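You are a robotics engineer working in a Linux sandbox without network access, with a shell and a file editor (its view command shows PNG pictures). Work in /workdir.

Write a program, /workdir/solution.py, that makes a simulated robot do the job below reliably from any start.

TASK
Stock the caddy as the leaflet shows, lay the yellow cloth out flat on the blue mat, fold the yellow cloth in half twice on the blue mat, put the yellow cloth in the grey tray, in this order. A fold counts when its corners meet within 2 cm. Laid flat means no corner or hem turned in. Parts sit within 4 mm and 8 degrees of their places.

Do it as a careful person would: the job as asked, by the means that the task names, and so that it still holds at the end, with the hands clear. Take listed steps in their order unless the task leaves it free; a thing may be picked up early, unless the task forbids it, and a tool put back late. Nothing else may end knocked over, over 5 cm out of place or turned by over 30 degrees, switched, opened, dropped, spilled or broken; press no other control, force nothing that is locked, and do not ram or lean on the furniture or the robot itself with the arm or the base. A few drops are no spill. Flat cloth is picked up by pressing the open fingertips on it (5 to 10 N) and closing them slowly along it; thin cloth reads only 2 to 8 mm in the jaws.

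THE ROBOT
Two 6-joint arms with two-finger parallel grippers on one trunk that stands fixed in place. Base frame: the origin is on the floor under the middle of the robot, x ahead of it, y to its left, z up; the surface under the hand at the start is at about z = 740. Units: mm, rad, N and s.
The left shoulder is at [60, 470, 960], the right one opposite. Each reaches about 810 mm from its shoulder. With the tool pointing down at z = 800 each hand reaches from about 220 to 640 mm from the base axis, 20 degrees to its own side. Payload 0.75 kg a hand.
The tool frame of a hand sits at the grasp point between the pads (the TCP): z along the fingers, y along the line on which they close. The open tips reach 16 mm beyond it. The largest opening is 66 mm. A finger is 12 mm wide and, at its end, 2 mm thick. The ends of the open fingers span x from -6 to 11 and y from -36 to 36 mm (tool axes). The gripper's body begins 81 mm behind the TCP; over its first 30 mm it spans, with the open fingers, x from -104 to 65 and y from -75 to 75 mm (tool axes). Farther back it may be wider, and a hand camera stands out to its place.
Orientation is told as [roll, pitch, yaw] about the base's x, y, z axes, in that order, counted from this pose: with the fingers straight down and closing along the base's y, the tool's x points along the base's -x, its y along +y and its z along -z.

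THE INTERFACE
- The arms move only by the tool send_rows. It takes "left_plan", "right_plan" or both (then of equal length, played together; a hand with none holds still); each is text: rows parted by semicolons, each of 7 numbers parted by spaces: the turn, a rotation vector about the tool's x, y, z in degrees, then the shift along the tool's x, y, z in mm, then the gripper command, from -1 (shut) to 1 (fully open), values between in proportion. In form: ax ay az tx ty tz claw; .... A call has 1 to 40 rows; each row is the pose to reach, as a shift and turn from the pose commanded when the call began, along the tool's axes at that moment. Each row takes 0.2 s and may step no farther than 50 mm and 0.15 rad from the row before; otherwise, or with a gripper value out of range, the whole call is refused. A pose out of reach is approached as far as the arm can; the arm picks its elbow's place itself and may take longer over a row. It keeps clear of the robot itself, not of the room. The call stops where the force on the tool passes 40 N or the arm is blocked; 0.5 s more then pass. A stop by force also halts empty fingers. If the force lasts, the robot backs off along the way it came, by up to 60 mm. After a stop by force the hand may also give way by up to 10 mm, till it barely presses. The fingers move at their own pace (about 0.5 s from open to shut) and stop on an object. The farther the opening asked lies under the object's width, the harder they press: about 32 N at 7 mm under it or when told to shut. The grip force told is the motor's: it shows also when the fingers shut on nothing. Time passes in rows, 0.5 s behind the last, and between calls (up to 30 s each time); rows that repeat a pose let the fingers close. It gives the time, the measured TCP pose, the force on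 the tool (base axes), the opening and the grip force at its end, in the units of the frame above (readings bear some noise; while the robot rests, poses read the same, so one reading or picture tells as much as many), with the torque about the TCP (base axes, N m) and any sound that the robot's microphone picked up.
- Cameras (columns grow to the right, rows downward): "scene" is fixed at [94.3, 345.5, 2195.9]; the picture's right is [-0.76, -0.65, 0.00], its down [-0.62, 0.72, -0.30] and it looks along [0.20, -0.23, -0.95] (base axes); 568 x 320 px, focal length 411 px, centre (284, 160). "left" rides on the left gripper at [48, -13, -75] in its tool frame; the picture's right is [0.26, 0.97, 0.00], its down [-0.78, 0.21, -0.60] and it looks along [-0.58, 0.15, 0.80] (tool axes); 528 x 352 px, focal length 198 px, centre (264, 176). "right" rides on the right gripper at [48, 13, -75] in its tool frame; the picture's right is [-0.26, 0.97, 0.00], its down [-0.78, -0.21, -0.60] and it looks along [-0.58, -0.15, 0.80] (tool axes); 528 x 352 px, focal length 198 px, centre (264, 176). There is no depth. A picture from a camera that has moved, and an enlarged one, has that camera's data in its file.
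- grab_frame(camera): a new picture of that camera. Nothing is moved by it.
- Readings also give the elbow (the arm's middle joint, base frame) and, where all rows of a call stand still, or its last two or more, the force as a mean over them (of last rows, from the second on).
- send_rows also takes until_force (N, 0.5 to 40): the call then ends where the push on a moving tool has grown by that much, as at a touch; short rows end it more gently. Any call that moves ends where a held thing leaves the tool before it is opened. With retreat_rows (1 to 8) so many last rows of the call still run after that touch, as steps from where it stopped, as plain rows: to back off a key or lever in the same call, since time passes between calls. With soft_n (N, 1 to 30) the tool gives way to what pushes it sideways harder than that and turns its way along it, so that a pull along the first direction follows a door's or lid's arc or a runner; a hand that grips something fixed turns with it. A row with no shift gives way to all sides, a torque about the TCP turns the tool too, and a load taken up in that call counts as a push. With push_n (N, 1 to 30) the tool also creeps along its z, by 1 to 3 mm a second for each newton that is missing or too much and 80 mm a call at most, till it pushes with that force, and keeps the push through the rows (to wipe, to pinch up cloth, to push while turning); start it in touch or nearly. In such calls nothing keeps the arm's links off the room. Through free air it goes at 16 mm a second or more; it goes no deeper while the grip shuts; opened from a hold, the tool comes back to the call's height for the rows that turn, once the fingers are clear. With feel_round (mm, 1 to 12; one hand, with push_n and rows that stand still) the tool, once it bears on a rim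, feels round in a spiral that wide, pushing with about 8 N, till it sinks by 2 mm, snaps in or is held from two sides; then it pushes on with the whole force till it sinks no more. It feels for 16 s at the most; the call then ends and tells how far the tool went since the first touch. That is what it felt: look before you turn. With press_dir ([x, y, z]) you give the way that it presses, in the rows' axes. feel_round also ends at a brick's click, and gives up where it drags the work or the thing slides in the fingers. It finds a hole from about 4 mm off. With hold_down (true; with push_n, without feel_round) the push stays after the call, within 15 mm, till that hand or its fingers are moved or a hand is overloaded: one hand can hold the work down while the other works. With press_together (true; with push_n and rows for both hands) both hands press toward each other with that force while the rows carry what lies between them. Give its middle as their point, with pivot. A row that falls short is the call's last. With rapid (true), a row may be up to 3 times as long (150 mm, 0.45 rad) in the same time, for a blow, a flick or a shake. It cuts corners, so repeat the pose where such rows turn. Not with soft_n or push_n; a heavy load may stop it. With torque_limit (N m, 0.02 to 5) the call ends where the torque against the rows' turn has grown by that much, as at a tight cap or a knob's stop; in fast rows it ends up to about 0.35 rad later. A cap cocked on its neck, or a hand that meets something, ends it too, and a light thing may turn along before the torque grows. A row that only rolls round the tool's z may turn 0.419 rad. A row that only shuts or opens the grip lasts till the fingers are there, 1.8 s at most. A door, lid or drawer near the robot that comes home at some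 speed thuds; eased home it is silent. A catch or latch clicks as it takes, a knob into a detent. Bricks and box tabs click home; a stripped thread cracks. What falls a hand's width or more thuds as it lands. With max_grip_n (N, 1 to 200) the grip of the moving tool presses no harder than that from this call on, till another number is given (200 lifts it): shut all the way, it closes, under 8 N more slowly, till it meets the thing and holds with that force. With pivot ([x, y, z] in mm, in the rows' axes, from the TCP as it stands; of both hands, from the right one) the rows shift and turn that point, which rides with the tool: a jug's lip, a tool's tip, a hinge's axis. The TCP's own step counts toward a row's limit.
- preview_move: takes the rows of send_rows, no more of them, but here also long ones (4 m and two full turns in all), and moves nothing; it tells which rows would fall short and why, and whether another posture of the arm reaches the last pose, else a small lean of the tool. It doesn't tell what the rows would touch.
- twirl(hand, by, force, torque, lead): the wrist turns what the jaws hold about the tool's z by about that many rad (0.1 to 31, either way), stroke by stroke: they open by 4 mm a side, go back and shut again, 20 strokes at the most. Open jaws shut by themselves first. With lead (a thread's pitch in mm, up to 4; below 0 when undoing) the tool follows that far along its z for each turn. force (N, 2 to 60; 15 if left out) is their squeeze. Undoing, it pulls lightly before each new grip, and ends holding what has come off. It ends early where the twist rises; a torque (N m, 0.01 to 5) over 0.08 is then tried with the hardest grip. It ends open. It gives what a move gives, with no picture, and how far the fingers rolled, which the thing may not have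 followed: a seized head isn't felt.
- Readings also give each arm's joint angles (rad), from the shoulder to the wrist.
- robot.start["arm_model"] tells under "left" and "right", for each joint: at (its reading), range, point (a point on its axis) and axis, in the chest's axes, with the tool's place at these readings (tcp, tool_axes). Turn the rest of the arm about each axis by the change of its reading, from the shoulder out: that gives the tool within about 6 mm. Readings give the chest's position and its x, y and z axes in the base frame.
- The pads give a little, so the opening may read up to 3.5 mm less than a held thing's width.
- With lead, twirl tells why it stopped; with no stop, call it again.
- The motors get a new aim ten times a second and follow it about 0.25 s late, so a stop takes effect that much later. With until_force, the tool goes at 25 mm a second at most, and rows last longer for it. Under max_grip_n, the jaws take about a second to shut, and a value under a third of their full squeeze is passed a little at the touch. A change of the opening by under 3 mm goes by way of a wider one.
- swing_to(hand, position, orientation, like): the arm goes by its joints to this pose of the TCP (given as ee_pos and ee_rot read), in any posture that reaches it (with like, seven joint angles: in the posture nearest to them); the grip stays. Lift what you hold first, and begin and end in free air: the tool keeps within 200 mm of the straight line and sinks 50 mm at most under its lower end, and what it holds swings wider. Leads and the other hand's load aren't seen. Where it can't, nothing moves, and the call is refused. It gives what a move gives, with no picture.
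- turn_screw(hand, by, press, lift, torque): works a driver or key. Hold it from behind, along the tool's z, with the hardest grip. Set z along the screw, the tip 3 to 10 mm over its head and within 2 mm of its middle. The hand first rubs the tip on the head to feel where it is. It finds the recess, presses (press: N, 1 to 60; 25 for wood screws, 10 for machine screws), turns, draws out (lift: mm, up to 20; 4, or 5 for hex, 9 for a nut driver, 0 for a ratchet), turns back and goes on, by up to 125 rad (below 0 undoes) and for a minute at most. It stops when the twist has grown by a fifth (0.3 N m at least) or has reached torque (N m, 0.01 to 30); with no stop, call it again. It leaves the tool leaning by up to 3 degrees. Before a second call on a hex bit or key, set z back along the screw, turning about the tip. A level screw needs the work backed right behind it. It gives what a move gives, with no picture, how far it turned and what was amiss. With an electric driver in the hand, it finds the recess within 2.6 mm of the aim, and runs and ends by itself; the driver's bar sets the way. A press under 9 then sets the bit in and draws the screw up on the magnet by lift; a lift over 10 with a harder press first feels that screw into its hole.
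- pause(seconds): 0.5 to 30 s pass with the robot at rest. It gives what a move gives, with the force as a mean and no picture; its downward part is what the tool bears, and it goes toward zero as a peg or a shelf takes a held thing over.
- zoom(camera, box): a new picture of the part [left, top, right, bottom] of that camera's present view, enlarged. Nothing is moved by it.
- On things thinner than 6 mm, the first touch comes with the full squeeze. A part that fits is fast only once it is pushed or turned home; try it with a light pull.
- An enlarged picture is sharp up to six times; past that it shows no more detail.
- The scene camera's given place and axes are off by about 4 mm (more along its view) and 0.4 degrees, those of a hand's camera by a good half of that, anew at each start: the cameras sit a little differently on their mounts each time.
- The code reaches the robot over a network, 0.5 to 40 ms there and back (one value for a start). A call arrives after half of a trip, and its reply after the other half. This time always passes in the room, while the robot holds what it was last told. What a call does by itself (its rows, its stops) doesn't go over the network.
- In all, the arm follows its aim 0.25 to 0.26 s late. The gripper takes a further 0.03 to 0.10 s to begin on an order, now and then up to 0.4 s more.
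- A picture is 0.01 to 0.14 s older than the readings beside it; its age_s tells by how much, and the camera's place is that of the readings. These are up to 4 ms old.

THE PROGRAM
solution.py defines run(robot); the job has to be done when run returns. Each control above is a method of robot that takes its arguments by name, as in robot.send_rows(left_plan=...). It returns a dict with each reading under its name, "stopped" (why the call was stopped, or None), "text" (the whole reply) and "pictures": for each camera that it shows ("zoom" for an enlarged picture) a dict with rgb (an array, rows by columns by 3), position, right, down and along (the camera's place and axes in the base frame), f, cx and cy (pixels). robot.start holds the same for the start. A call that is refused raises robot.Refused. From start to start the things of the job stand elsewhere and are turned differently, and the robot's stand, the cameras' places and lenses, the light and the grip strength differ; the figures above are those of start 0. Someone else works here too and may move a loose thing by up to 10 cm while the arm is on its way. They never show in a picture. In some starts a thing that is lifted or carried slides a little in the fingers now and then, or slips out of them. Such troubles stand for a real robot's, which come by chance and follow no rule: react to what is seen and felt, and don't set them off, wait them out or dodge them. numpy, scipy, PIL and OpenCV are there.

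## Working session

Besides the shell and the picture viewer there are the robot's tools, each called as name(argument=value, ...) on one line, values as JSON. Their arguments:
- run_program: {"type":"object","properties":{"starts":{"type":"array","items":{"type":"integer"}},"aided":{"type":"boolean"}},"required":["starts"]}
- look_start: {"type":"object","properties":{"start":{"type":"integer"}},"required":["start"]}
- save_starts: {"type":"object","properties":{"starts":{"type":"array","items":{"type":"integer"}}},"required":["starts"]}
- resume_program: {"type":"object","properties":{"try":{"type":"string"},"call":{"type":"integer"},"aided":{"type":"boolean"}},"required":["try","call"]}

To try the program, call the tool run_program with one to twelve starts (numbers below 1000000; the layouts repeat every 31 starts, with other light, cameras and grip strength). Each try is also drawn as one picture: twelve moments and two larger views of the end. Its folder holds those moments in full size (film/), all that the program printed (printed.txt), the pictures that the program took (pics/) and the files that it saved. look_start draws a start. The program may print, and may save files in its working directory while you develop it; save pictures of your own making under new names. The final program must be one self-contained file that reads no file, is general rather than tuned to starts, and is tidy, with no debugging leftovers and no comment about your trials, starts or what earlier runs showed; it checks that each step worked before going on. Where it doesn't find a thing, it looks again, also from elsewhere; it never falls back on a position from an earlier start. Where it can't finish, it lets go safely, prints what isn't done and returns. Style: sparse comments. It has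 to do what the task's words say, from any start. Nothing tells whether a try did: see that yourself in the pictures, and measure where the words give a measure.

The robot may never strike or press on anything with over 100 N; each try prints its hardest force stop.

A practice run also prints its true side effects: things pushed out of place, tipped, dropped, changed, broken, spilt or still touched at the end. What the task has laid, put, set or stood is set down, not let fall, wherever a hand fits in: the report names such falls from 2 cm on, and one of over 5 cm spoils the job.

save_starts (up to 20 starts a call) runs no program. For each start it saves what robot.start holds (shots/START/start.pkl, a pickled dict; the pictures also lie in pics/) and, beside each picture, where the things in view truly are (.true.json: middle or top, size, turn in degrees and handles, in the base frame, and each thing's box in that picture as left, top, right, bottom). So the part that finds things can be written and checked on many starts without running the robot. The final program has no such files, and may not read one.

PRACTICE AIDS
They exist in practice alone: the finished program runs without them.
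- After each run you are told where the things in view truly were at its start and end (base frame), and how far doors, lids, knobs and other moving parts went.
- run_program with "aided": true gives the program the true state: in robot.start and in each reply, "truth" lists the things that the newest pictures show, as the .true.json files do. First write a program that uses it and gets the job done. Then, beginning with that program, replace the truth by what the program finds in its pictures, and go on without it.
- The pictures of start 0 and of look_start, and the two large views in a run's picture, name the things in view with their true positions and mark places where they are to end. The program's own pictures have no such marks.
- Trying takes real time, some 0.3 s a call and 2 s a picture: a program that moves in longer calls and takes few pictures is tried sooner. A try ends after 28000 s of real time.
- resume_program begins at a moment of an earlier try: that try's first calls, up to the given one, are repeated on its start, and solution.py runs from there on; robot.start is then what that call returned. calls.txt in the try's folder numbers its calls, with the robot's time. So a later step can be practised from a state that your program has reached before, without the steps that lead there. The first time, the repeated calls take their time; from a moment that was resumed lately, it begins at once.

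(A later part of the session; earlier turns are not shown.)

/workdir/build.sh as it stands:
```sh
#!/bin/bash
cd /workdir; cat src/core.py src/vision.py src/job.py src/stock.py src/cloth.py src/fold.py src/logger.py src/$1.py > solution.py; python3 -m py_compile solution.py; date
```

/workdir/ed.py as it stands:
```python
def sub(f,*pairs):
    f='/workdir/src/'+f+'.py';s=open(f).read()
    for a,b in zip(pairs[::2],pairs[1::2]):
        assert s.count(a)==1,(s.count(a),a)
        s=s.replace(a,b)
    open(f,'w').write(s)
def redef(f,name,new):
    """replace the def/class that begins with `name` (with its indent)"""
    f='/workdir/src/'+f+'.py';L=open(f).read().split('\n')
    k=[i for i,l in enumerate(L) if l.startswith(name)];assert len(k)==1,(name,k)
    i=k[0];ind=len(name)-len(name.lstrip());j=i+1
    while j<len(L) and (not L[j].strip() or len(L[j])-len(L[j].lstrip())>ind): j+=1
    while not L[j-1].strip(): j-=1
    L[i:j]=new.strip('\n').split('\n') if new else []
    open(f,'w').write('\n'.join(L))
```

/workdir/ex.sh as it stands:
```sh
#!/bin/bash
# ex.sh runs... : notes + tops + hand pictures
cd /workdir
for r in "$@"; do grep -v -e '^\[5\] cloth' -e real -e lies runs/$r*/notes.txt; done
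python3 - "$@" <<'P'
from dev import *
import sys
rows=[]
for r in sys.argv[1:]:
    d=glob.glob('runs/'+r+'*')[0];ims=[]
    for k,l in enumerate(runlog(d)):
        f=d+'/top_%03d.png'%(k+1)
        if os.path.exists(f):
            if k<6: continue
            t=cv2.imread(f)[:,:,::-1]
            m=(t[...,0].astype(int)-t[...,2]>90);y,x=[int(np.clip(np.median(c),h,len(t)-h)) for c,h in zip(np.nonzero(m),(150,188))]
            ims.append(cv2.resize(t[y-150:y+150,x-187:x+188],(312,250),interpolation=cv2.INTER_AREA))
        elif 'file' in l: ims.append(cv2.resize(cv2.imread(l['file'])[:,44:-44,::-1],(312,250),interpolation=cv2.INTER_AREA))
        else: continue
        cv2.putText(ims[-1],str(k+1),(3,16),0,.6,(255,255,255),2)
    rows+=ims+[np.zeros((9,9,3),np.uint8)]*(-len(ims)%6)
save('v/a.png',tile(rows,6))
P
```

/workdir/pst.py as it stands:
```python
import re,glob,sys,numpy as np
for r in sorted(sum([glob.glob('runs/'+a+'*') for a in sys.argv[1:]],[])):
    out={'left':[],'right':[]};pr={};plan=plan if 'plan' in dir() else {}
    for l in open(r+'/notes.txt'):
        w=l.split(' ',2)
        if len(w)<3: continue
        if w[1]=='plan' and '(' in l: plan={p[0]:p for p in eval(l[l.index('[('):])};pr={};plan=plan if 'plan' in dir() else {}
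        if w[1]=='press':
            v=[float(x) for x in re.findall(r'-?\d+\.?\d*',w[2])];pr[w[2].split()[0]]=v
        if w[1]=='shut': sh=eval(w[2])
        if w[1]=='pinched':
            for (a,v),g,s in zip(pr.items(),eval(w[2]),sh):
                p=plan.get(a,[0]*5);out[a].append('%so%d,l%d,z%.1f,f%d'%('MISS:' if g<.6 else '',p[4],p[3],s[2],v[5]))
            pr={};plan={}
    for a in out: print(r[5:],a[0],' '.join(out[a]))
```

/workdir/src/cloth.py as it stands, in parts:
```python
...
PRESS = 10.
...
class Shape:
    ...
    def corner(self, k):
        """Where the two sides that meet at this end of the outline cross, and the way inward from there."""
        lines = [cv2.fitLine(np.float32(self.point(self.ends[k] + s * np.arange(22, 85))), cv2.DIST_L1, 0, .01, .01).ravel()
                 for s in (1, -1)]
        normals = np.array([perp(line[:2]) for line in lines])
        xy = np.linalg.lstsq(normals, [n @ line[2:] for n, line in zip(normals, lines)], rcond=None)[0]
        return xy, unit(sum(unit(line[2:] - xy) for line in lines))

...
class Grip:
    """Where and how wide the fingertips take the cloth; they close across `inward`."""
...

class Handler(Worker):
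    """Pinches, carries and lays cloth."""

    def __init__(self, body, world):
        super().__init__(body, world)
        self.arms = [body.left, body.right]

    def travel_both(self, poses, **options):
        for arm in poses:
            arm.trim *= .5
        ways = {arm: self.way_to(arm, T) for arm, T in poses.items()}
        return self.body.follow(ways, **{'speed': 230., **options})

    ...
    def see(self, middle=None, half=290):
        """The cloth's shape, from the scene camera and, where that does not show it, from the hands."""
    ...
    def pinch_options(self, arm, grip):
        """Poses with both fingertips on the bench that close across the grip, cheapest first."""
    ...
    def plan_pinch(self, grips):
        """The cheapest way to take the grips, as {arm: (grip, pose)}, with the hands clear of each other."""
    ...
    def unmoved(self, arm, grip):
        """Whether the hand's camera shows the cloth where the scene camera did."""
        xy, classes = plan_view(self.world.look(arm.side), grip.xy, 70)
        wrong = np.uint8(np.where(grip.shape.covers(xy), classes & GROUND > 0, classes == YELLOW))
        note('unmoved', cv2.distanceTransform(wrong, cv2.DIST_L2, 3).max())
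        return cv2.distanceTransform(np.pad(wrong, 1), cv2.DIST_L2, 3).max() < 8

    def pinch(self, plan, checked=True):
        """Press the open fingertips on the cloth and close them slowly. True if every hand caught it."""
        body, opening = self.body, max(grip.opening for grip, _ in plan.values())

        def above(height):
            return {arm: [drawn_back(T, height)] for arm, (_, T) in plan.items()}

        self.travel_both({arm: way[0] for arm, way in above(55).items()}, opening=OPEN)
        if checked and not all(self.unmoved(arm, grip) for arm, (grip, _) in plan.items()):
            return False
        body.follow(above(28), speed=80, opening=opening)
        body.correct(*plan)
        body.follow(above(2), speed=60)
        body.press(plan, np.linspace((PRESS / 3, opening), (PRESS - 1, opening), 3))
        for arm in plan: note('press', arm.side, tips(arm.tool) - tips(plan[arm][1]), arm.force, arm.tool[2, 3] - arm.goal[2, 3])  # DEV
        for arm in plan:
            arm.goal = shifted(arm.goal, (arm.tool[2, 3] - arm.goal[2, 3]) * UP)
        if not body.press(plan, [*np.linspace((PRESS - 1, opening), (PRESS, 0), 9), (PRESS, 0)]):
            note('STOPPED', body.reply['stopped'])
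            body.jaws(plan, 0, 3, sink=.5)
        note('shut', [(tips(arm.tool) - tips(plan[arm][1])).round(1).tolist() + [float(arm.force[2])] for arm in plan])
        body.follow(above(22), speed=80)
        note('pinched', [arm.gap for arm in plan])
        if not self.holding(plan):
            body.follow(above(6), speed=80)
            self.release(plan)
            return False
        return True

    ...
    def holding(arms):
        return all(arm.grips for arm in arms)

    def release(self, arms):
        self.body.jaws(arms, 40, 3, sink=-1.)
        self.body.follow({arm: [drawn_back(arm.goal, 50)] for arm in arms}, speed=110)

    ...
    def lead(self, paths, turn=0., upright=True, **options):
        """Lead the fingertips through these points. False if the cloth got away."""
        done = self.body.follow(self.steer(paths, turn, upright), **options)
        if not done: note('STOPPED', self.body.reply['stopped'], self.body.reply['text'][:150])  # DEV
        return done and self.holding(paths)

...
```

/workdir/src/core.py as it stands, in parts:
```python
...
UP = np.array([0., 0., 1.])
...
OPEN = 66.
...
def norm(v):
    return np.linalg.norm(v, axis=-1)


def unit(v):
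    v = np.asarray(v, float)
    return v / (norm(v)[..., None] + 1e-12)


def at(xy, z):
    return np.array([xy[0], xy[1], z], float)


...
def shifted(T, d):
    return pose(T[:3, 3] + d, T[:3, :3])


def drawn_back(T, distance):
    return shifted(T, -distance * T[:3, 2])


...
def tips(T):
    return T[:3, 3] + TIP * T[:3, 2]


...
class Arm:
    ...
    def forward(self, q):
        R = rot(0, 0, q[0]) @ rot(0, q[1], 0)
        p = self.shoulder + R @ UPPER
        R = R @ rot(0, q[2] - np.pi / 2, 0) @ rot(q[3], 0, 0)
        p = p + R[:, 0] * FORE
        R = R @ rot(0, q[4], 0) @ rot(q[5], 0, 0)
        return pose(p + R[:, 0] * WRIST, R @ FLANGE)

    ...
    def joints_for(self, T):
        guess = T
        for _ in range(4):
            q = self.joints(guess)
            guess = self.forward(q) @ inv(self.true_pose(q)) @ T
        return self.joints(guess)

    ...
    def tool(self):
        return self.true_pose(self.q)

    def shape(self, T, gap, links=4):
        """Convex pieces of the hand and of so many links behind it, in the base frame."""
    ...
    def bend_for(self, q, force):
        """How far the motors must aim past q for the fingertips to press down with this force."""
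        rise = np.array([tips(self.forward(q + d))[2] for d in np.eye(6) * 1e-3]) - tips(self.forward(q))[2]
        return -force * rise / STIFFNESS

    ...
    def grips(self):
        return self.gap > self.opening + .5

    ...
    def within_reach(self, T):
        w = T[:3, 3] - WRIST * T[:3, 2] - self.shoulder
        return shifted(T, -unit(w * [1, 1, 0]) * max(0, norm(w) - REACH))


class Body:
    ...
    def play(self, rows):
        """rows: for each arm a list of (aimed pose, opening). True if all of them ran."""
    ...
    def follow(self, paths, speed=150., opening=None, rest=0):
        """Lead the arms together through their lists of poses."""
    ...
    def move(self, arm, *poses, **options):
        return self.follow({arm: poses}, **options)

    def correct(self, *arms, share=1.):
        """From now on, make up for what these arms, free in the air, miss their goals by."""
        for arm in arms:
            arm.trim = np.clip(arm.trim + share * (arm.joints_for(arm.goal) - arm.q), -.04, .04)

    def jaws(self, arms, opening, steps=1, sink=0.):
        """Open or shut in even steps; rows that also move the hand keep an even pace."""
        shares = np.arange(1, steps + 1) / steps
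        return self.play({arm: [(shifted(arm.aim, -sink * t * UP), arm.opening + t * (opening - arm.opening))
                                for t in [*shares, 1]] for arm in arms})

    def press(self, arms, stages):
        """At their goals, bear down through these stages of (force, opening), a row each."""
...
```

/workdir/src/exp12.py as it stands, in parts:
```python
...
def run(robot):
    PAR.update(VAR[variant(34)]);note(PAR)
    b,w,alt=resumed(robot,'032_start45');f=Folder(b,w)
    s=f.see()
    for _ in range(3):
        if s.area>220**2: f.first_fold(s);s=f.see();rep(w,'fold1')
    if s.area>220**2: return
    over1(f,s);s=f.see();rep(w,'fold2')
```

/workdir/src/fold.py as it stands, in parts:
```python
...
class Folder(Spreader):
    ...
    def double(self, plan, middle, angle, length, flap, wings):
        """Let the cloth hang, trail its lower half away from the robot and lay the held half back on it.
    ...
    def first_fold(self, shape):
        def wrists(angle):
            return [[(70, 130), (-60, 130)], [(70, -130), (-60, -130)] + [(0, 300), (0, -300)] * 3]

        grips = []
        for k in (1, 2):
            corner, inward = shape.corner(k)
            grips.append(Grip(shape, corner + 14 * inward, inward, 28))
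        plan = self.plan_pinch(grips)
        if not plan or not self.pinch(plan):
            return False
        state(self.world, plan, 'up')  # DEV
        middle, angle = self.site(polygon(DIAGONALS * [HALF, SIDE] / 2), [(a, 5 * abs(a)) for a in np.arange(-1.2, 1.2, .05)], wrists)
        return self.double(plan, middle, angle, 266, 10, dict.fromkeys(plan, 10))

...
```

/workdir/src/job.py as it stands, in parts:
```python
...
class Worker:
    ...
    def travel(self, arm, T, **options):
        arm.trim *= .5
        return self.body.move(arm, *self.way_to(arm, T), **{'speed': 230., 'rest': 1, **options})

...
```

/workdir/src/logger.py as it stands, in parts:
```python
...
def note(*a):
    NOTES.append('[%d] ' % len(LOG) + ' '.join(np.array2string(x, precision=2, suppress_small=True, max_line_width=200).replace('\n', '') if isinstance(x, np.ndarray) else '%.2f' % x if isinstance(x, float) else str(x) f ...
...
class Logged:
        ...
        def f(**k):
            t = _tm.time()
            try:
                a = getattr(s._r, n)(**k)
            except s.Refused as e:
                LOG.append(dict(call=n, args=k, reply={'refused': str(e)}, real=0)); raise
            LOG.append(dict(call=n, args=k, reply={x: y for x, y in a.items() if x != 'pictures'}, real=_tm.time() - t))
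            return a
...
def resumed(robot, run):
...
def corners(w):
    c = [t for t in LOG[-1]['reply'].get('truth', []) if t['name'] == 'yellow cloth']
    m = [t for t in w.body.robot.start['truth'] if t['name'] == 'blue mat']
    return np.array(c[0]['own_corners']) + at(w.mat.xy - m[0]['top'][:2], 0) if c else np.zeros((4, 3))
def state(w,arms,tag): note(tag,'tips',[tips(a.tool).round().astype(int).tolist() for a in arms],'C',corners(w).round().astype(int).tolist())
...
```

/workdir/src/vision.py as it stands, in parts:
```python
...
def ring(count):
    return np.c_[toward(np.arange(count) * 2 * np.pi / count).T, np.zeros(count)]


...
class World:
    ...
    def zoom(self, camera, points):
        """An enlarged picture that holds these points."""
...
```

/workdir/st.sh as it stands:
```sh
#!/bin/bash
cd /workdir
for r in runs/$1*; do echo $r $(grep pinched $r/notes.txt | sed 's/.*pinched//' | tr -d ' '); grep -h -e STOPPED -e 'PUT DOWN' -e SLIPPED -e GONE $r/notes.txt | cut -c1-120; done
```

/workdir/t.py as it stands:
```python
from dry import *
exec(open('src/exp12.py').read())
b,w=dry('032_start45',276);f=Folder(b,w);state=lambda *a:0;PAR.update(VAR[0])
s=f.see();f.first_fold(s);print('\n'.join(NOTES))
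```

```bash
cd /workdir && ./st.sh 032 | cut -c1-200; python3 - <<'P'
from ed import *
redef('cloth','    def pinch(self, plan','''
    def nip(self, plan):
        """Press the open fingertips on the cloth and close them slowly."""
        body, opening = self.body, max(grip.opening for grip, _ in plan.values())
        body.follow(above(plan, 28), speed=80, opening=opening)
        body.correct(*plan)
        body.follow(above(plan, 2), speed=60)
        body.press(plan, np.linspace((PRESS / 3, opening), (PRESS - 1, opening), 3))
        for arm in plan: note('press', arm.side, tips(arm.tool) - tips(plan[arm][1]), arm.force[2], opening)  # DEV
        for arm in plan:
            arm.goal = shifted(arm.goal, (arm.tool[2, 3] - arm.goal[2, 3]) * UP)
        if not body.press(plan, [*np.linspace((PRESS - 1, opening), (PRESS, 0), 9), (PRESS, 0)]):
            note('STOPPED', body.reply['stopped'])
            body.jaws(plan, 0, 3, sink=.5)
        note('nipped', [arm.gap for arm in plan])

    def pinch(self, plan, checked=True):
        """Take the cloth at the planned grips, deeper in where a hand misses. True if every hand caught it."""
        self.travel_both({arm: way[0] for arm, way in above(plan, 55).items()}, opening=OPEN)
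        if checked and not all(self.unmoved(arm, grip) for arm, (grip, _) in plan.items()):
            return False
        self.nip(plan)
        for _ in range(2):
            empty = [arm for arm in plan if arm.gap < 1]
            for arm in empty:
                grip, T = plan[arm]
                plan[arm] = (Grip(grip.shape, grip.xy + 5 * grip.inward, grip.inward, min(grip.opening + 10, OPEN)),
                             arm.within_reach(shifted(T, at(5 * grip.inward, 0))))
            if empty:
                self.nip({arm: plan[arm] for arm in empty})
        if self.holding(plan):
            self.body.follow(above(plan, 22), speed=80)
            if self.holding(plan):
                return True
        note('MISSED', [arm.gap for arm in plan])
        self.body.follow(above(plan, 6), speed=80)
        self.release(plan)
        return False
''')
sub('cloth','''class Handler(Worker):''','''def above(plan, height):
    return {arm: [drawn_back(T, height)] for arm, (_, T) in plan.items()}


class Handler(Worker):''','return all(arm.grips for arm in arms)','return all(arm.grips and arm.gap < 20 for arm in arms)')
sub('fold','''            grips.append(Grip(shape, corner + 14 * inward, inward, 28))''','''            grips.append(Grip(shape, corner + 17 * inward, inward, 34))''',
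'''        return self.double(plan, middle, angle, 266, 10, dict.fromkeys(plan, 10))''','''        insets = {arm: min(norm(shape.corner(k)[0] - grip.xy) for k in range(4)) / 2 ** .5 for arm, (grip, _) in plan.items()}
        flap = np.mean(list(insets.values()))
        return self.double(plan, middle, angle, 276 - flap, flap - 6, insets)''')
P
sed -i 's/variant(34)/variant(35)/' src/exp12.py; ./build.sh exp12; python3 t.py | tail -1
```

```text
runs/032_start36 [2.0] [0.0,2.4] [2.1,2.2] [2.0,2.4] [1.5,2.5] [0.0,2.4] [1.5,2.2] [2.0] [1.8,1.7] [1.8,2.8]
runs/032_start41 [2.2] [1.7,2.2] [1.7,1.8] [2.0,0.0] [2.7,1.8] [1.3,1.7] [2.1,1.7] [1.8,1.5] [2.0,2.0] [2.0,2.0] [2.2,2.4]
[22] GONE lacquer bottle
runs/032_start43 [1.5] [2.3,1.5] [1.5,1.7] [1.9,1.7] [1.5,1.3] [1.9,1.3] [1.7,0.0] [2.7,1.7] [2.9,0.0] [2.1,1.7]
runs/032_start44 [2.9] [1.8,2.7] [2.8,0.1] [25.8,2.2] [1.7,2.0] [2.0,0.0] [61.5,2.5] [2.2]
[315] PUT DOWN [('left', 0.0), ('right', 2.5)]
runs/032_start45 [2.7] [1.6,2.0] [2.0,2.0] [0.0,2.0] [1.2,2.0]
runs/032_start46 [2.2] [1.8,2.5] [2.2,1.8] [2.0,1.2] [1.8,0.0] [2.0,1.8] [1.8,1.8] [1.5,1.2] [1.8,1.8] [1.5,1.0]
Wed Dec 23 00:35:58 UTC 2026
[0] aim [298.94 -11.69] [ 456.48 -198.72]
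```

resume_program(try="032_start45", call=276, aided=true)

```text
start 45: the program ran to its end; ended at 508 s after 57 calls; force stops 0; side effects: none; picture: runs/035_start45/film.png
truly, at the start (base frame, mm): cleaning caddy middle [335.0, 417.0, 757.0], turned 80.0 degrees; alcohol dispenser middle [383.0, 232.0, 789.0], turned -150.0 degrees; flux remover can middle [557.0, 330.0, 802.0], turned -53.0 degrees; lacquer bottle middle [452.0, 410.0, 786.0], turned -99.0 degrees; swab tube middle [566.0, 34.0, 794.0], turned 178.0 degrees; flux bottle middle [463.0, 266.0, 790.0], turned -80.0 degrees; solder tube middle [603.0, 207.0, 780.0], turned -58.0 degrees; yellow cloth middle [613.0, -384.0, 758.0], its own corners [[575.0, -414.0, 741.0], [633.0, -459.0, 743.0], [700.0, -308.0, 741.0], [555.0, -353.0, 746.0]], 27% lying open; blue mat top [425.0, -40.0, 742.0], turned -90.0 degrees; clean tray top [358.0, -375.0, 744.0], turned -90.0 degrees; grey tray middle [358.0, -375.0, 750.0], turned -90.0 degrees
truly, at the end (base frame, mm): cleaning caddy middle [335.0, 417.0, 757.0], turned 80.0 degrees; alcohol dispenser middle [299.0, 361.0, 794.0], turned -137.0 degrees; flux remover can middle [310.0, 429.0, 807.0], turned -107.0 degrees; lacquer bottle middle [318.0, 486.0, 791.0], turned 169.0 degrees; swab tube middle [360.0, 351.0, 797.0], turned 64.0 degrees; flux bottle middle [371.0, 417.0, 795.0], turned -62.0 degrees; solder tube middle [382.0, 476.0, 785.0], turned -45.0 degrees; yellow cloth middle [519.0, -106.0, 753.0], its own corners [[573.0, -175.0, 746.0], [491.0, -201.0, 749.0], [546.0, -185.0, 743.0], [536.0, -169.0, 769.0]], 22% lying open; blue mat top [425.0, -40.0, 742.0], turned -90.0 degrees; clean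 tray top [358.0, -375.0, 744.0], turned -90.0 degrees; grey tray middle [358.0, -375.0, 750.0], turned -90.0 degrees
```

```bash
cd /workdir; ./ex.sh 035 | grep -v -e steer -e unmoved | cut -c1-220
```

```text
[0] {'deep': 20, 'opening': 36, 'l0': 0.72, 'l1': 0.85, 'z': 16, 'over': -4, 'open': 30, 'sign': 1}
[3] site 2.64 [385.02  -9.67] 0.00
[5] plan 0.49 [('left', [251.0, 89.0], 0, 0, 34), ('right', [272.0, -163.0], 0, 0, 34)]
[11] press left [-0.09 -0.78  3.54] 17.20 34
[11] press right [-1.3   1.29  0.99] 10.90 34
[13] nipped [2.0, 0.8]
[16] press right [-0.77 -1.87  0.98] 11.70 44
[17] nipped [0.0]
[20] press right [-0.83 -0.43  1.09] 12.00 54
[21] nipped [4.7]
[22] up tips [[252, 86, 771], [279, -154, 763]] C [[236, 99, 775], [248, -168, 773], [492, -185, 750], [506, 98, 743]]
[22] site 125.49 [427.02 -63.67] 0.70
[23] hang tips [[283, -24, 1041], [436, -209, 1032]] C [[259, -21, 1042], [418, -238, 1042], [460, -247, 816], [297, -26, 783]]
[24] apex tips [[409, 71, 895], [556, -107, 884]] C [[386, 74, 896], [541, -138, 883], [538, -193, 743], [326, -9, 745]]
[25] mid tips [[354, 30, 834], [504, -149, 827]] C [[331, 33, 835], [491, -181, 826], [538, -193, 743], [326, -9, 745]]
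[27] seen [array([328.,  -8.]), None] guess [[ 289.   -9.] [ 462. -215.]]
[28] z38 tips [[359, 2, 784], [509, -177, 780]] C [[337, 5, 785], [495, -209, 778], [541, -198, 743], [330, -14, 745]]
[28] aim [359.88   3.14] [ 512.91 -178.54]
[30] seen [array([332., -12.]), array([ 539., -196.])] guess [[ 328.   -8.] [ 501. -213.]]
[31] z8 tips [[349, -19, 750], [532, -171, 754]] C [[326, -16, 751], [520, -204, 753], [551, -195, 747], [331, -17, 744]]
[31] aim [348.83 -16.56] [ 532.24 -173.72]
[32] open tips [[349, -20, 749], [535, -173, 750]] C [[327, -20, 751], [514, -205, 752], [551, -196, 743], [331, -16, 743]]
[35] cloth [[ 326  -18  751] [ 513 -206  749] [ 551 -195  743] [ 330  -15  743]] 0.43 776.00 area 181.60 [  9 265  40 285]
[35] ===== fold1 [  9.  40. 265. 265. 285. 286.]
[35] plan 1 False 42.56 [ 1.21  1.4   0.31 -0.66  1.72  1.97] [367.33  24.07] [ 564.76 -164.66]
[39] press right [-30.52  -2.04  33.37] -1.60 36
[40] STOPPED None
[41] nipped [0.0]
[44] press right [-0.27  5.09  3.51] 11.20 46
[45] nipped [2.7]
[46] up tips [[365, -10, 762]] C [[343, 10, 771], [500, -197, 749], [541, -184, 743], [335, 3, 759]]
[47] P -93.25 48.96 0.09 60.00 45.54
[47] P -52.45 83.93 0.00 60.00 82.91
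[47] P 0 107.24 0.00 60.00 106.38
[48] apex tips [[472, -73, 848]] C [[462, -65, 876], [497, -197, 749], [540, -184, 743], [447, -63, 867]]
[49] P 52.45 88.59 0.09 60.00 84.91
[49] P 93.25 48.96 0.69 52.50 33.26
[49] P 112.57 16 0.78 50.94 -7.21
[50] end tips [[546, -141, 760]] C [[538, -164, 782], [487, -201, 749], [542, -185, 743], [522, -156, 780]]
[52] open tips [[546, -141, 761]] C [[554, -177, 765], [487, -201, 749], [542, -185, 743], [530, -170, 770]]
[54] away tips [[562, -164, 763]] C [[568, -175, 746], [487, -201, 749], [542, -185, 743], [532, -169, 769]]
[57] cloth [[ 569 -174  746] [ 487 -200  749] [ 542 -184  743] [ 532 -168  769]] 0.22 782.00 area 128.06 [43 86 57 32]
[57] ===== fold2 [29. 32. 44. 58. 59. 86.]
```

View /workdir/v/a.png

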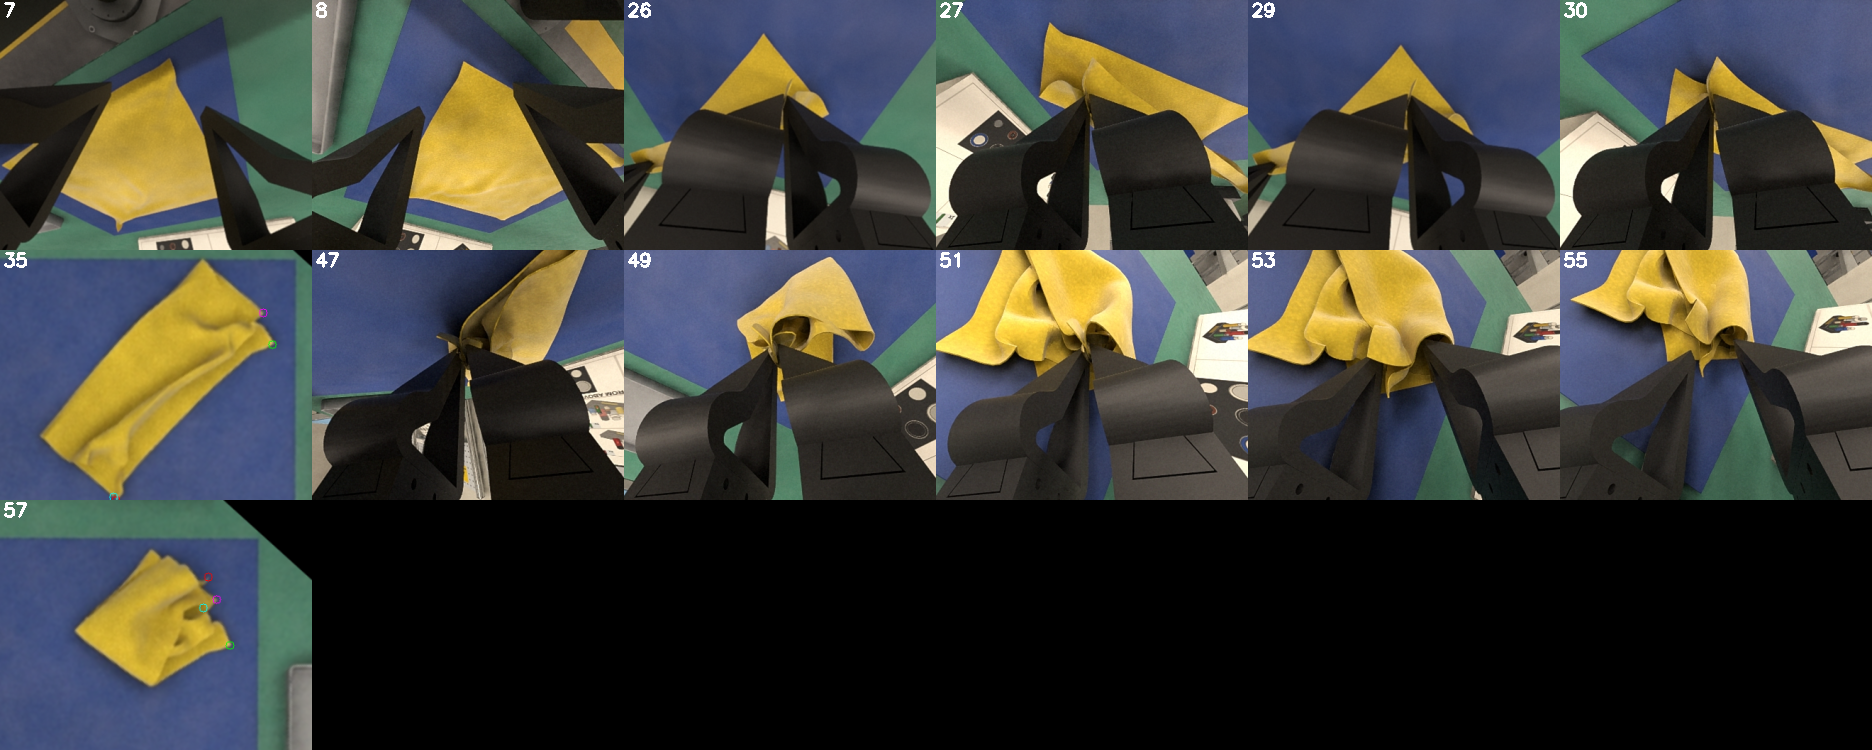

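```bash
cd /workdir
python3 - <<'P'
from ed import *
redef('core','    def press(self','''
    def press(self, slides, stages):
        """At their goals, bear down through these stages of (force, opening), a row each, sliding by so much."""
        rows = {arm: [] for arm in slides}
        for arm, slide in slides.items():
            for (force, opening), t in zip(stages, np.linspace(0, 1, len(stages))):
                q = arm.joints_for(shifted(arm.goal, t * slide))
                rows[arm].append((arm.forward(q + arm.lead(q, arm.way) + arm.bend_for(q, force)), opening))
            arm.goal = shifted(arm.goal, slide)
        return self.play({arm: steps + steps[-1:] for arm, steps in rows.items()})
''')
redef('cloth','    def nip(self','''
    def nip(self, plan, others):
        """Press the open fingertips on the cloth and close them slowly, leaving the other hand its share of cloth."""
        body, opening = self.body, max(grip.opening for grip, _ in plan.values())
        body.follow(above(plan, 28), speed=80, opening=opening)
        body.correct(*plan)
        body.follow(above(plan, 2), speed=60)
        body.press(dict.fromkeys(plan, 0 * UP), [(PRESS / 2, opening), (PRESS - 1, opening)])
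        for arm in plan: note('press', arm.side, tips(arm.tool) - tips(plan[arm][1]), arm.force[2], opening)  # DEV
        middle, slides = np.mean([tips(arm.goal) for arm in others], 0), {}
        for arm in plan:
            chord = unit(at(middle - tips(arm.goal), 0))
            slides[arm] = chord * (opening / 2 * abs(chord @ arm.goal[:3, 1]) + 2)
            arm.goal = shifted(arm.goal, (arm.tool[2, 3] - arm.goal[2, 3]) * UP)
        if not body.press(slides, np.linspace((PRESS - 1, opening), (PRESS, 0), 9)):
            note('STOPPED', body.reply['stopped'])
            body.jaws(plan, 0, 3, sink=.5)
        note('nipped', [arm.gap for arm in plan], [(tips(arm.tool) - tips(plan[arm][1])).round().tolist() for arm in plan])
''')
redef('cloth','    def pinch(self','''
    def pinch(self, plan, checked=True):
        """Take the cloth at the planned grips and lift it a little. True if every hand caught it."""
        self.travel_both({arm: way[0] for arm, way in above(plan, 55).items()}, opening=OPEN)
        if checked and not all(self.unmoved(arm, grip) for arm, (grip, _) in plan.items()):
            return False
        self.nip(plan, plan)
        down = {arm: [shifted(arm.goal, 4 * UP)] for arm in plan}
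        if self.holding(plan):
            self.body.follow({arm: [shifted(arm.goal, 20 * UP)] for arm in plan}, speed=80)
            if self.holding(plan):
                return True
        note('MISSED', [arm.gap for arm in plan])
        self.body.follow(down, speed=80)
        self.release(plan)
        return False
''')
P
cat > src/exp13.py <<'P'
@logged
def run(robot):
    b,w,alt=resumed(robot,'032_start45');f=Folder(b,w)
    for inset,o in ((14,28),(14,28),(11,26),(11,26),(8,22),(8,22)):
        s=f.see();cs=[s.corner(k) for k in (1,2)];note('=====',inset,o,np.array([c[0] for c in cs]))
        plan=f.plan_pinch([Grip(s,c+inset*i,i,o) for c,i in cs])
        if f.pinch(plan,False):
            state(w,plan,'up')
            b.follow({a:[shifted(T,[8,0,8])] for a,(g,T) in plan.items()},speed=80);state(w,plan,'down');f.release(plan)
P
./build.sh exp13
```

```text
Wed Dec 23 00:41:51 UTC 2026
```

resume_program(try="032_start45", call=276, aided=true)

```text
start 45: the program ran to its end; ended at 520 s after 66 calls; force stops 0; side effects: none; picture: runs/036_start45/film.png
truly, at the start (base frame, mm): cleaning caddy middle [335.0, 417.0, 757.0], turned 80.0 degrees; alcohol dispenser middle [383.0, 232.0, 789.0], turned -150.0 degrees; flux remover can middle [557.0, 330.0, 802.0], turned -53.0 degrees; lacquer bottle middle [452.0, 410.0, 786.0], turned -99.0 degrees; swab tube middle [566.0, 34.0, 794.0], turned 178.0 degrees; flux bottle middle [463.0, 266.0, 790.0], turned -80.0 degrees; solder tube middle [603.0, 207.0, 780.0], turned -58.0 degrees; yellow cloth middle [613.0, -384.0, 758.0], its own corners [[575.0, -414.0, 741.0], [633.0, -459.0, 743.0], [700.0, -308.0, 741.0], [555.0, -353.0, 746.0]], 27% lying open; blue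 mat top [425.0, -40.0, 742.0], turned -90.0 degrees; clean tray top [358.0, -375.0, 744.0], turned -90.0 degrees; grey tray middle [358.0, -375.0, 750.0], turned -90.0 degrees
truly, at the end (base frame, mm): cleaning caddy middle [335.0, 417.0, 757.0], turned 80.0 degrees; alcohol dispenser middle [299.0, 361.0, 794.0], turned -137.0 degrees; flux remover can middle [310.0, 429.0, 807.0], turned -107.0 degrees; lacquer bottle middle [318.0, 486.0, 791.0], turned 169.0 degrees; swab tube middle [360.0, 351.0, 797.0], turned 64.0 degrees; flux bottle middle [371.0, 417.0, 795.0], turned -62.0 degrees; solder tube middle [382.0, 476.0, 785.0], turned -45.0 degrees; yellow cloth middle [353.0, -43.0, 744.0], its own corners [[192.0, 74.0, 747.0], [232.0, -192.0, 751.0], [510.0, -163.0, 752.0], [467.0, 117.0, 743.0]], 94% lying open; blue mat top [425.0, -40.0, 742.0], turned -90.0 degrees; clean tray top [358.0, -375.0, 744.0], turned -90.0 degrees; grey tray middle [358.0, -375.0, 750.0], turned -90.0 degrees
```

```bash
cd /workdir; ./ex.sh 036 | grep -v -e steer -e unmoved -e plan -e press | cut -c1-160
```

```text
[3] site 2.64 [385.02  -9.67] 0.00
[5] ===== 14 28 [[ 237.97  100.09] [ 260.76 -175.63]]
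[10] nipped [2.0, 0.0] [[-0.0, -8.0, 3.0], [-3.0, 6.0, 1.0]]
[10] MISSED [2.0, 0.0]
[15] cloth [[ 226   97  755] [ 248 -174  746] [ 529 -160  752] [ 505  121  743]] 0.95 755.00 area 276.54 [280 273 281 283]
[15] ===== 14 28 [[ 231.33   94.9 ] [ 245.98 -174.03]]
[20] nipped [1.6, 3.5] [[0.0, -10.0, 3.0], [4.0, 8.0, 1.0]]
[21] MISSED [1.6, 0.0]
[26] cloth [[ 221   93  757] [ 245 -178  745] [ 526 -159  752] [ 495  121  743]] 0.93 758.00 area 273.89 [275 273 281 282]
[26] ===== 11 26 [[ 228.17   81.91] [ 245.55 -173.76]]
[31] nipped [2.0, 3.5] [[1.0, -7.0, 3.0], [3.0, 7.0, 1.0]]
[32] MISSED [2.0, 0.0]
[37] cloth [[ 212   88  756] [ 240 -181  745] [ 521 -160  751] [ 488  119  743]] 0.93 758.00 area 274.13 [278 271 281 282]
[37] ===== 11 26 [[ 213.61   76.24] [ 240.39 -177.78]]
[42] nipped [1.6, 0.0] [[-2.0, -10.0, 4.0], [1.0, 6.0, 0.0]]
[42] MISSED [1.6, 0.0]
[47] cloth [[ 202   81  748] [ 232 -184  745] [ 512 -165  751] [ 481  115  743]] 0.95 755.00 area 277.57 [281 267 280 282]
[47] ===== 8 22 [[ 202.59   78.79] [ 233.85 -180.62]]
[52] nipped [2.0, 0.0] [[1.0, -9.0, 3.0], [2.0, 4.0, 0.0]]
[52] MISSED [2.0, 0.0]
[57] cloth [[ 192   73  746] [ 225 -190  745] [ 506 -162  751] [ 463  118  743]] 0.94 757.00 area 276.04 [274 266 282 284]
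[57] ===== 8 22 [[ 195.81   69.73] [ 225.57 -189.84]]
[62] nipped [2.0, 8.6] [[3.0, 3.0, 1.0], [-2.0, -5.0, -1.0]]
[63] up tips [[205, 55, 763], [227, -173, 764]] C [[190, 60, 762], [227, -173, 768], [505, -165, 751], [462, 117, 743]]
[64] down tips [[210, 65, 751], [236, -186, 752]] C [[196, 70, 750], [236, -186, 756], [506, -164, 752], [463, 117, 743]]
```

```bash
cd /workdir && cat > src/exp13.py <<'P'
@logged
def run(robot):
    b,w,alt=resumed(robot,'032_start45');f=Folder(b,w);a=b.right
    for inset,o,F in ((15,30,10),(15,30,10),(15,30,4),(15,30,18)):
        s=f.see();c,i=s.corner(2);note('=====',inset,o,F,c)
        g=Grip(s,c+inset*i,i,o);T=f.pinch_options(a,g)[0][0];plan={a:(g,T)}
        f.travel(a,drawn_back(T,55));b.follow(above(plan,28),speed=80,opening=o);b.correct(a);b.follow(above(plan,2),speed=60)
        def pic(): w.zoom('right',tips(a.tool)+ring(8)*32);note(a.gap,tips(a.tool)-tips(T),a.force,b.reply['right_gripper_force'],corners(w)[1]-tips(T))
        b.press({a:0*UP},[(F/2,o),(F,o)]);pic()
        a.goal=shifted(a.goal,(a.tool[2,3]-a.goal[2,3])*UP)
        b.press({a:0*UP},np.linspace((F,o),(F,o/2),5));pic()
        b.press({a:0*UP},np.linspace((F,o/2),(F,0),5));pic()
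        b.follow(above(plan,20),speed=80);pic()
        b.move(a,shifted(T,[4,0,8]),speed=80);f.release(plan)
P
./build.sh exp13
```

```text
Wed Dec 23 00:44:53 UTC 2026
```

resume_program(try="032_start45", call=276, aided=true)

```text
start 45: the program ran to its end; ended at 492 s after 67 calls; force stops 0; side effects: none; picture: runs/037_start45/film.png
truly, at the start (base frame, mm): cleaning caddy middle [335.0, 417.0, 757.0], turned 80.0 degrees; alcohol dispenser middle [383.0, 232.0, 789.0], turned -150.0 degrees; flux remover can middle [557.0, 330.0, 802.0], turned -53.0 degrees; lacquer bottle middle [452.0, 410.0, 786.0], turned -99.0 degrees; swab tube middle [566.0, 34.0, 794.0], turned 178.0 degrees; flux bottle middle [463.0, 266.0, 790.0], turned -80.0 degrees; solder tube middle [603.0, 207.0, 780.0], turned -58.0 degrees; yellow cloth middle [613.0, -384.0, 758.0], its own corners [[575.0, -414.0, 741.0], [633.0, -459.0, 743.0], [700.0, -308.0, 741.0], [555.0, -353.0, 746.0]], 27% lying open; blue mat top [425.0, -40.0, 742.0], turned -90.0 degrees; clean tray top [358.0, -375.0, 744.0], turned -90.0 degrees; grey tray middle [358.0, -375.0, 750.0], turned -90.0 degrees
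truly, at the end (base frame, mm): cleaning caddy middle [335.0, 417.0, 757.0], turned 80.0 degrees; alcohol dispenser middle [299.0, 361.0, 794.0], turned -137.0 degrees; flux remover can middle [310.0, 429.0, 807.0], turned -107.0 degrees; lacquer bottle middle [318.0, 486.0, 791.0], turned 169.0 degrees; swab tube middle [360.0, 351.0, 797.0], turned 64.0 degrees; flux bottle middle [371.0, 417.0, 795.0], turned -62.0 degrees; solder tube middle [382.0, 476.0, 785.0], turned -45.0 degrees; yellow cloth middle [368.0, -56.0, 743.0], its own corners [[213.0, 74.0, 743.0], [241.0, -206.0, 743.0], [519.0, -184.0, 752.0], [496.0, 97.0, 743.0]], 97% lying open; blue mat top [425.0, -40.0, 742.0], turned -90.0 degrees; clean tray top [358.0, -375.0, 744.0], turned -90.0 degrees; grey tray middle [358.0, -375.0, 750.0], turned -90.0 degrees
```

```bash
cd /workdir; rm runs/037*/top_*; ./ex.sh 037 | grep -v -e steer -e unmoved -e plan -e cloth | cut -c1-160
```

```text
[3] site 2.64 [385.02  -9.67] 0.00
[5] ===== 15 30 10 [ 260.76 -175.63]
[10] 30.00 [-0.58 -2.39  1.09] [-0.6 -0.3 13.7] 0.10 [-10.44 -14.47   1.  ]
[12] 13.70 [ 0.69 -3.37  1.19] [-0.37 -0.31 16.61] 2.30 [-10.44 -16.47   1.  ]
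[14] 0.00 [ 0.54 -3.25  1.28] [-0.19 -0.2  16.27] 20.00 [ -9.44 -17.47   0.  ]
[16] 0.00 [ 2.51  0.04 21.05] [-0.2 -0.4 -3. ] 20.70 [-15.44 -21.47   5.  ]
[21] ===== 15 30 10 [ 256.23 -182.35]
[26] 30.00 [ 0.22 -1.02  0.77] [-0.2  0.  17.4] 0.00 [-11.   -15.67   1.  ]
[28] 14.00 [-0.3  -0.54  0.75] [ 0.47  0.9  19.25] 2.50 [-12.   -16.67   1.  ]
[30] 0.00 [ 0.27 -0.3   0.94] [ 0.52  0.56 19.68] 17.80 [-13.   -16.67   0.  ]
[32] 0.00 [ 0.31  0.72 19.22] [-0.5 -0.6 -4.4] 18.50 [-17.   -21.67   4.  ]
[37] ===== 15 30 4 [ 249.7  -187.68]
[42] 30.00 [-1.51 -1.85  1.08] [0.3 0.6 4.2] 0.00 [-11.61 -17.23   1.  ]
[44] 13.30 [-1.51 -1.95  0.98] [-0.04 -0.51  7.57] 1.40 [-13.61 -17.23   1.  ]
[46] 0.00 [-1.51 -1.85  1.08] [-0.39 -0.57  9.36] 3.40 [-14.61 -18.23   0.  ]
[48] 0.00 [-0.16  0.41 21.34] [-1.  -0.6 -3.9] 2.60 [-18.61 -20.23   1.  ]
[53] ===== 15 30 18 [ 244.65 -191.47]
[58] 30.00 [-0.31  0.31  0.86] [-1.2 -0.9 25.7] 0.00 [-13.68 -16.33   1.  ]
[60] 14.80 [0.71 0.55 0.75] [-1.86 -3.91 25.17] 0.00 [-12.68 -14.33   6.  ]
[62] 1.60 [1.39 0.64 0.85] [-1.26 -3.23 25.73] 25.90 [-11.68 -13.33   9.  ]
[64] 1.60 [-0.46  0.29 19.65] [ 0.9  1.3 -3.7] 26.10 [-12.68 -14.33  28.  ]
```

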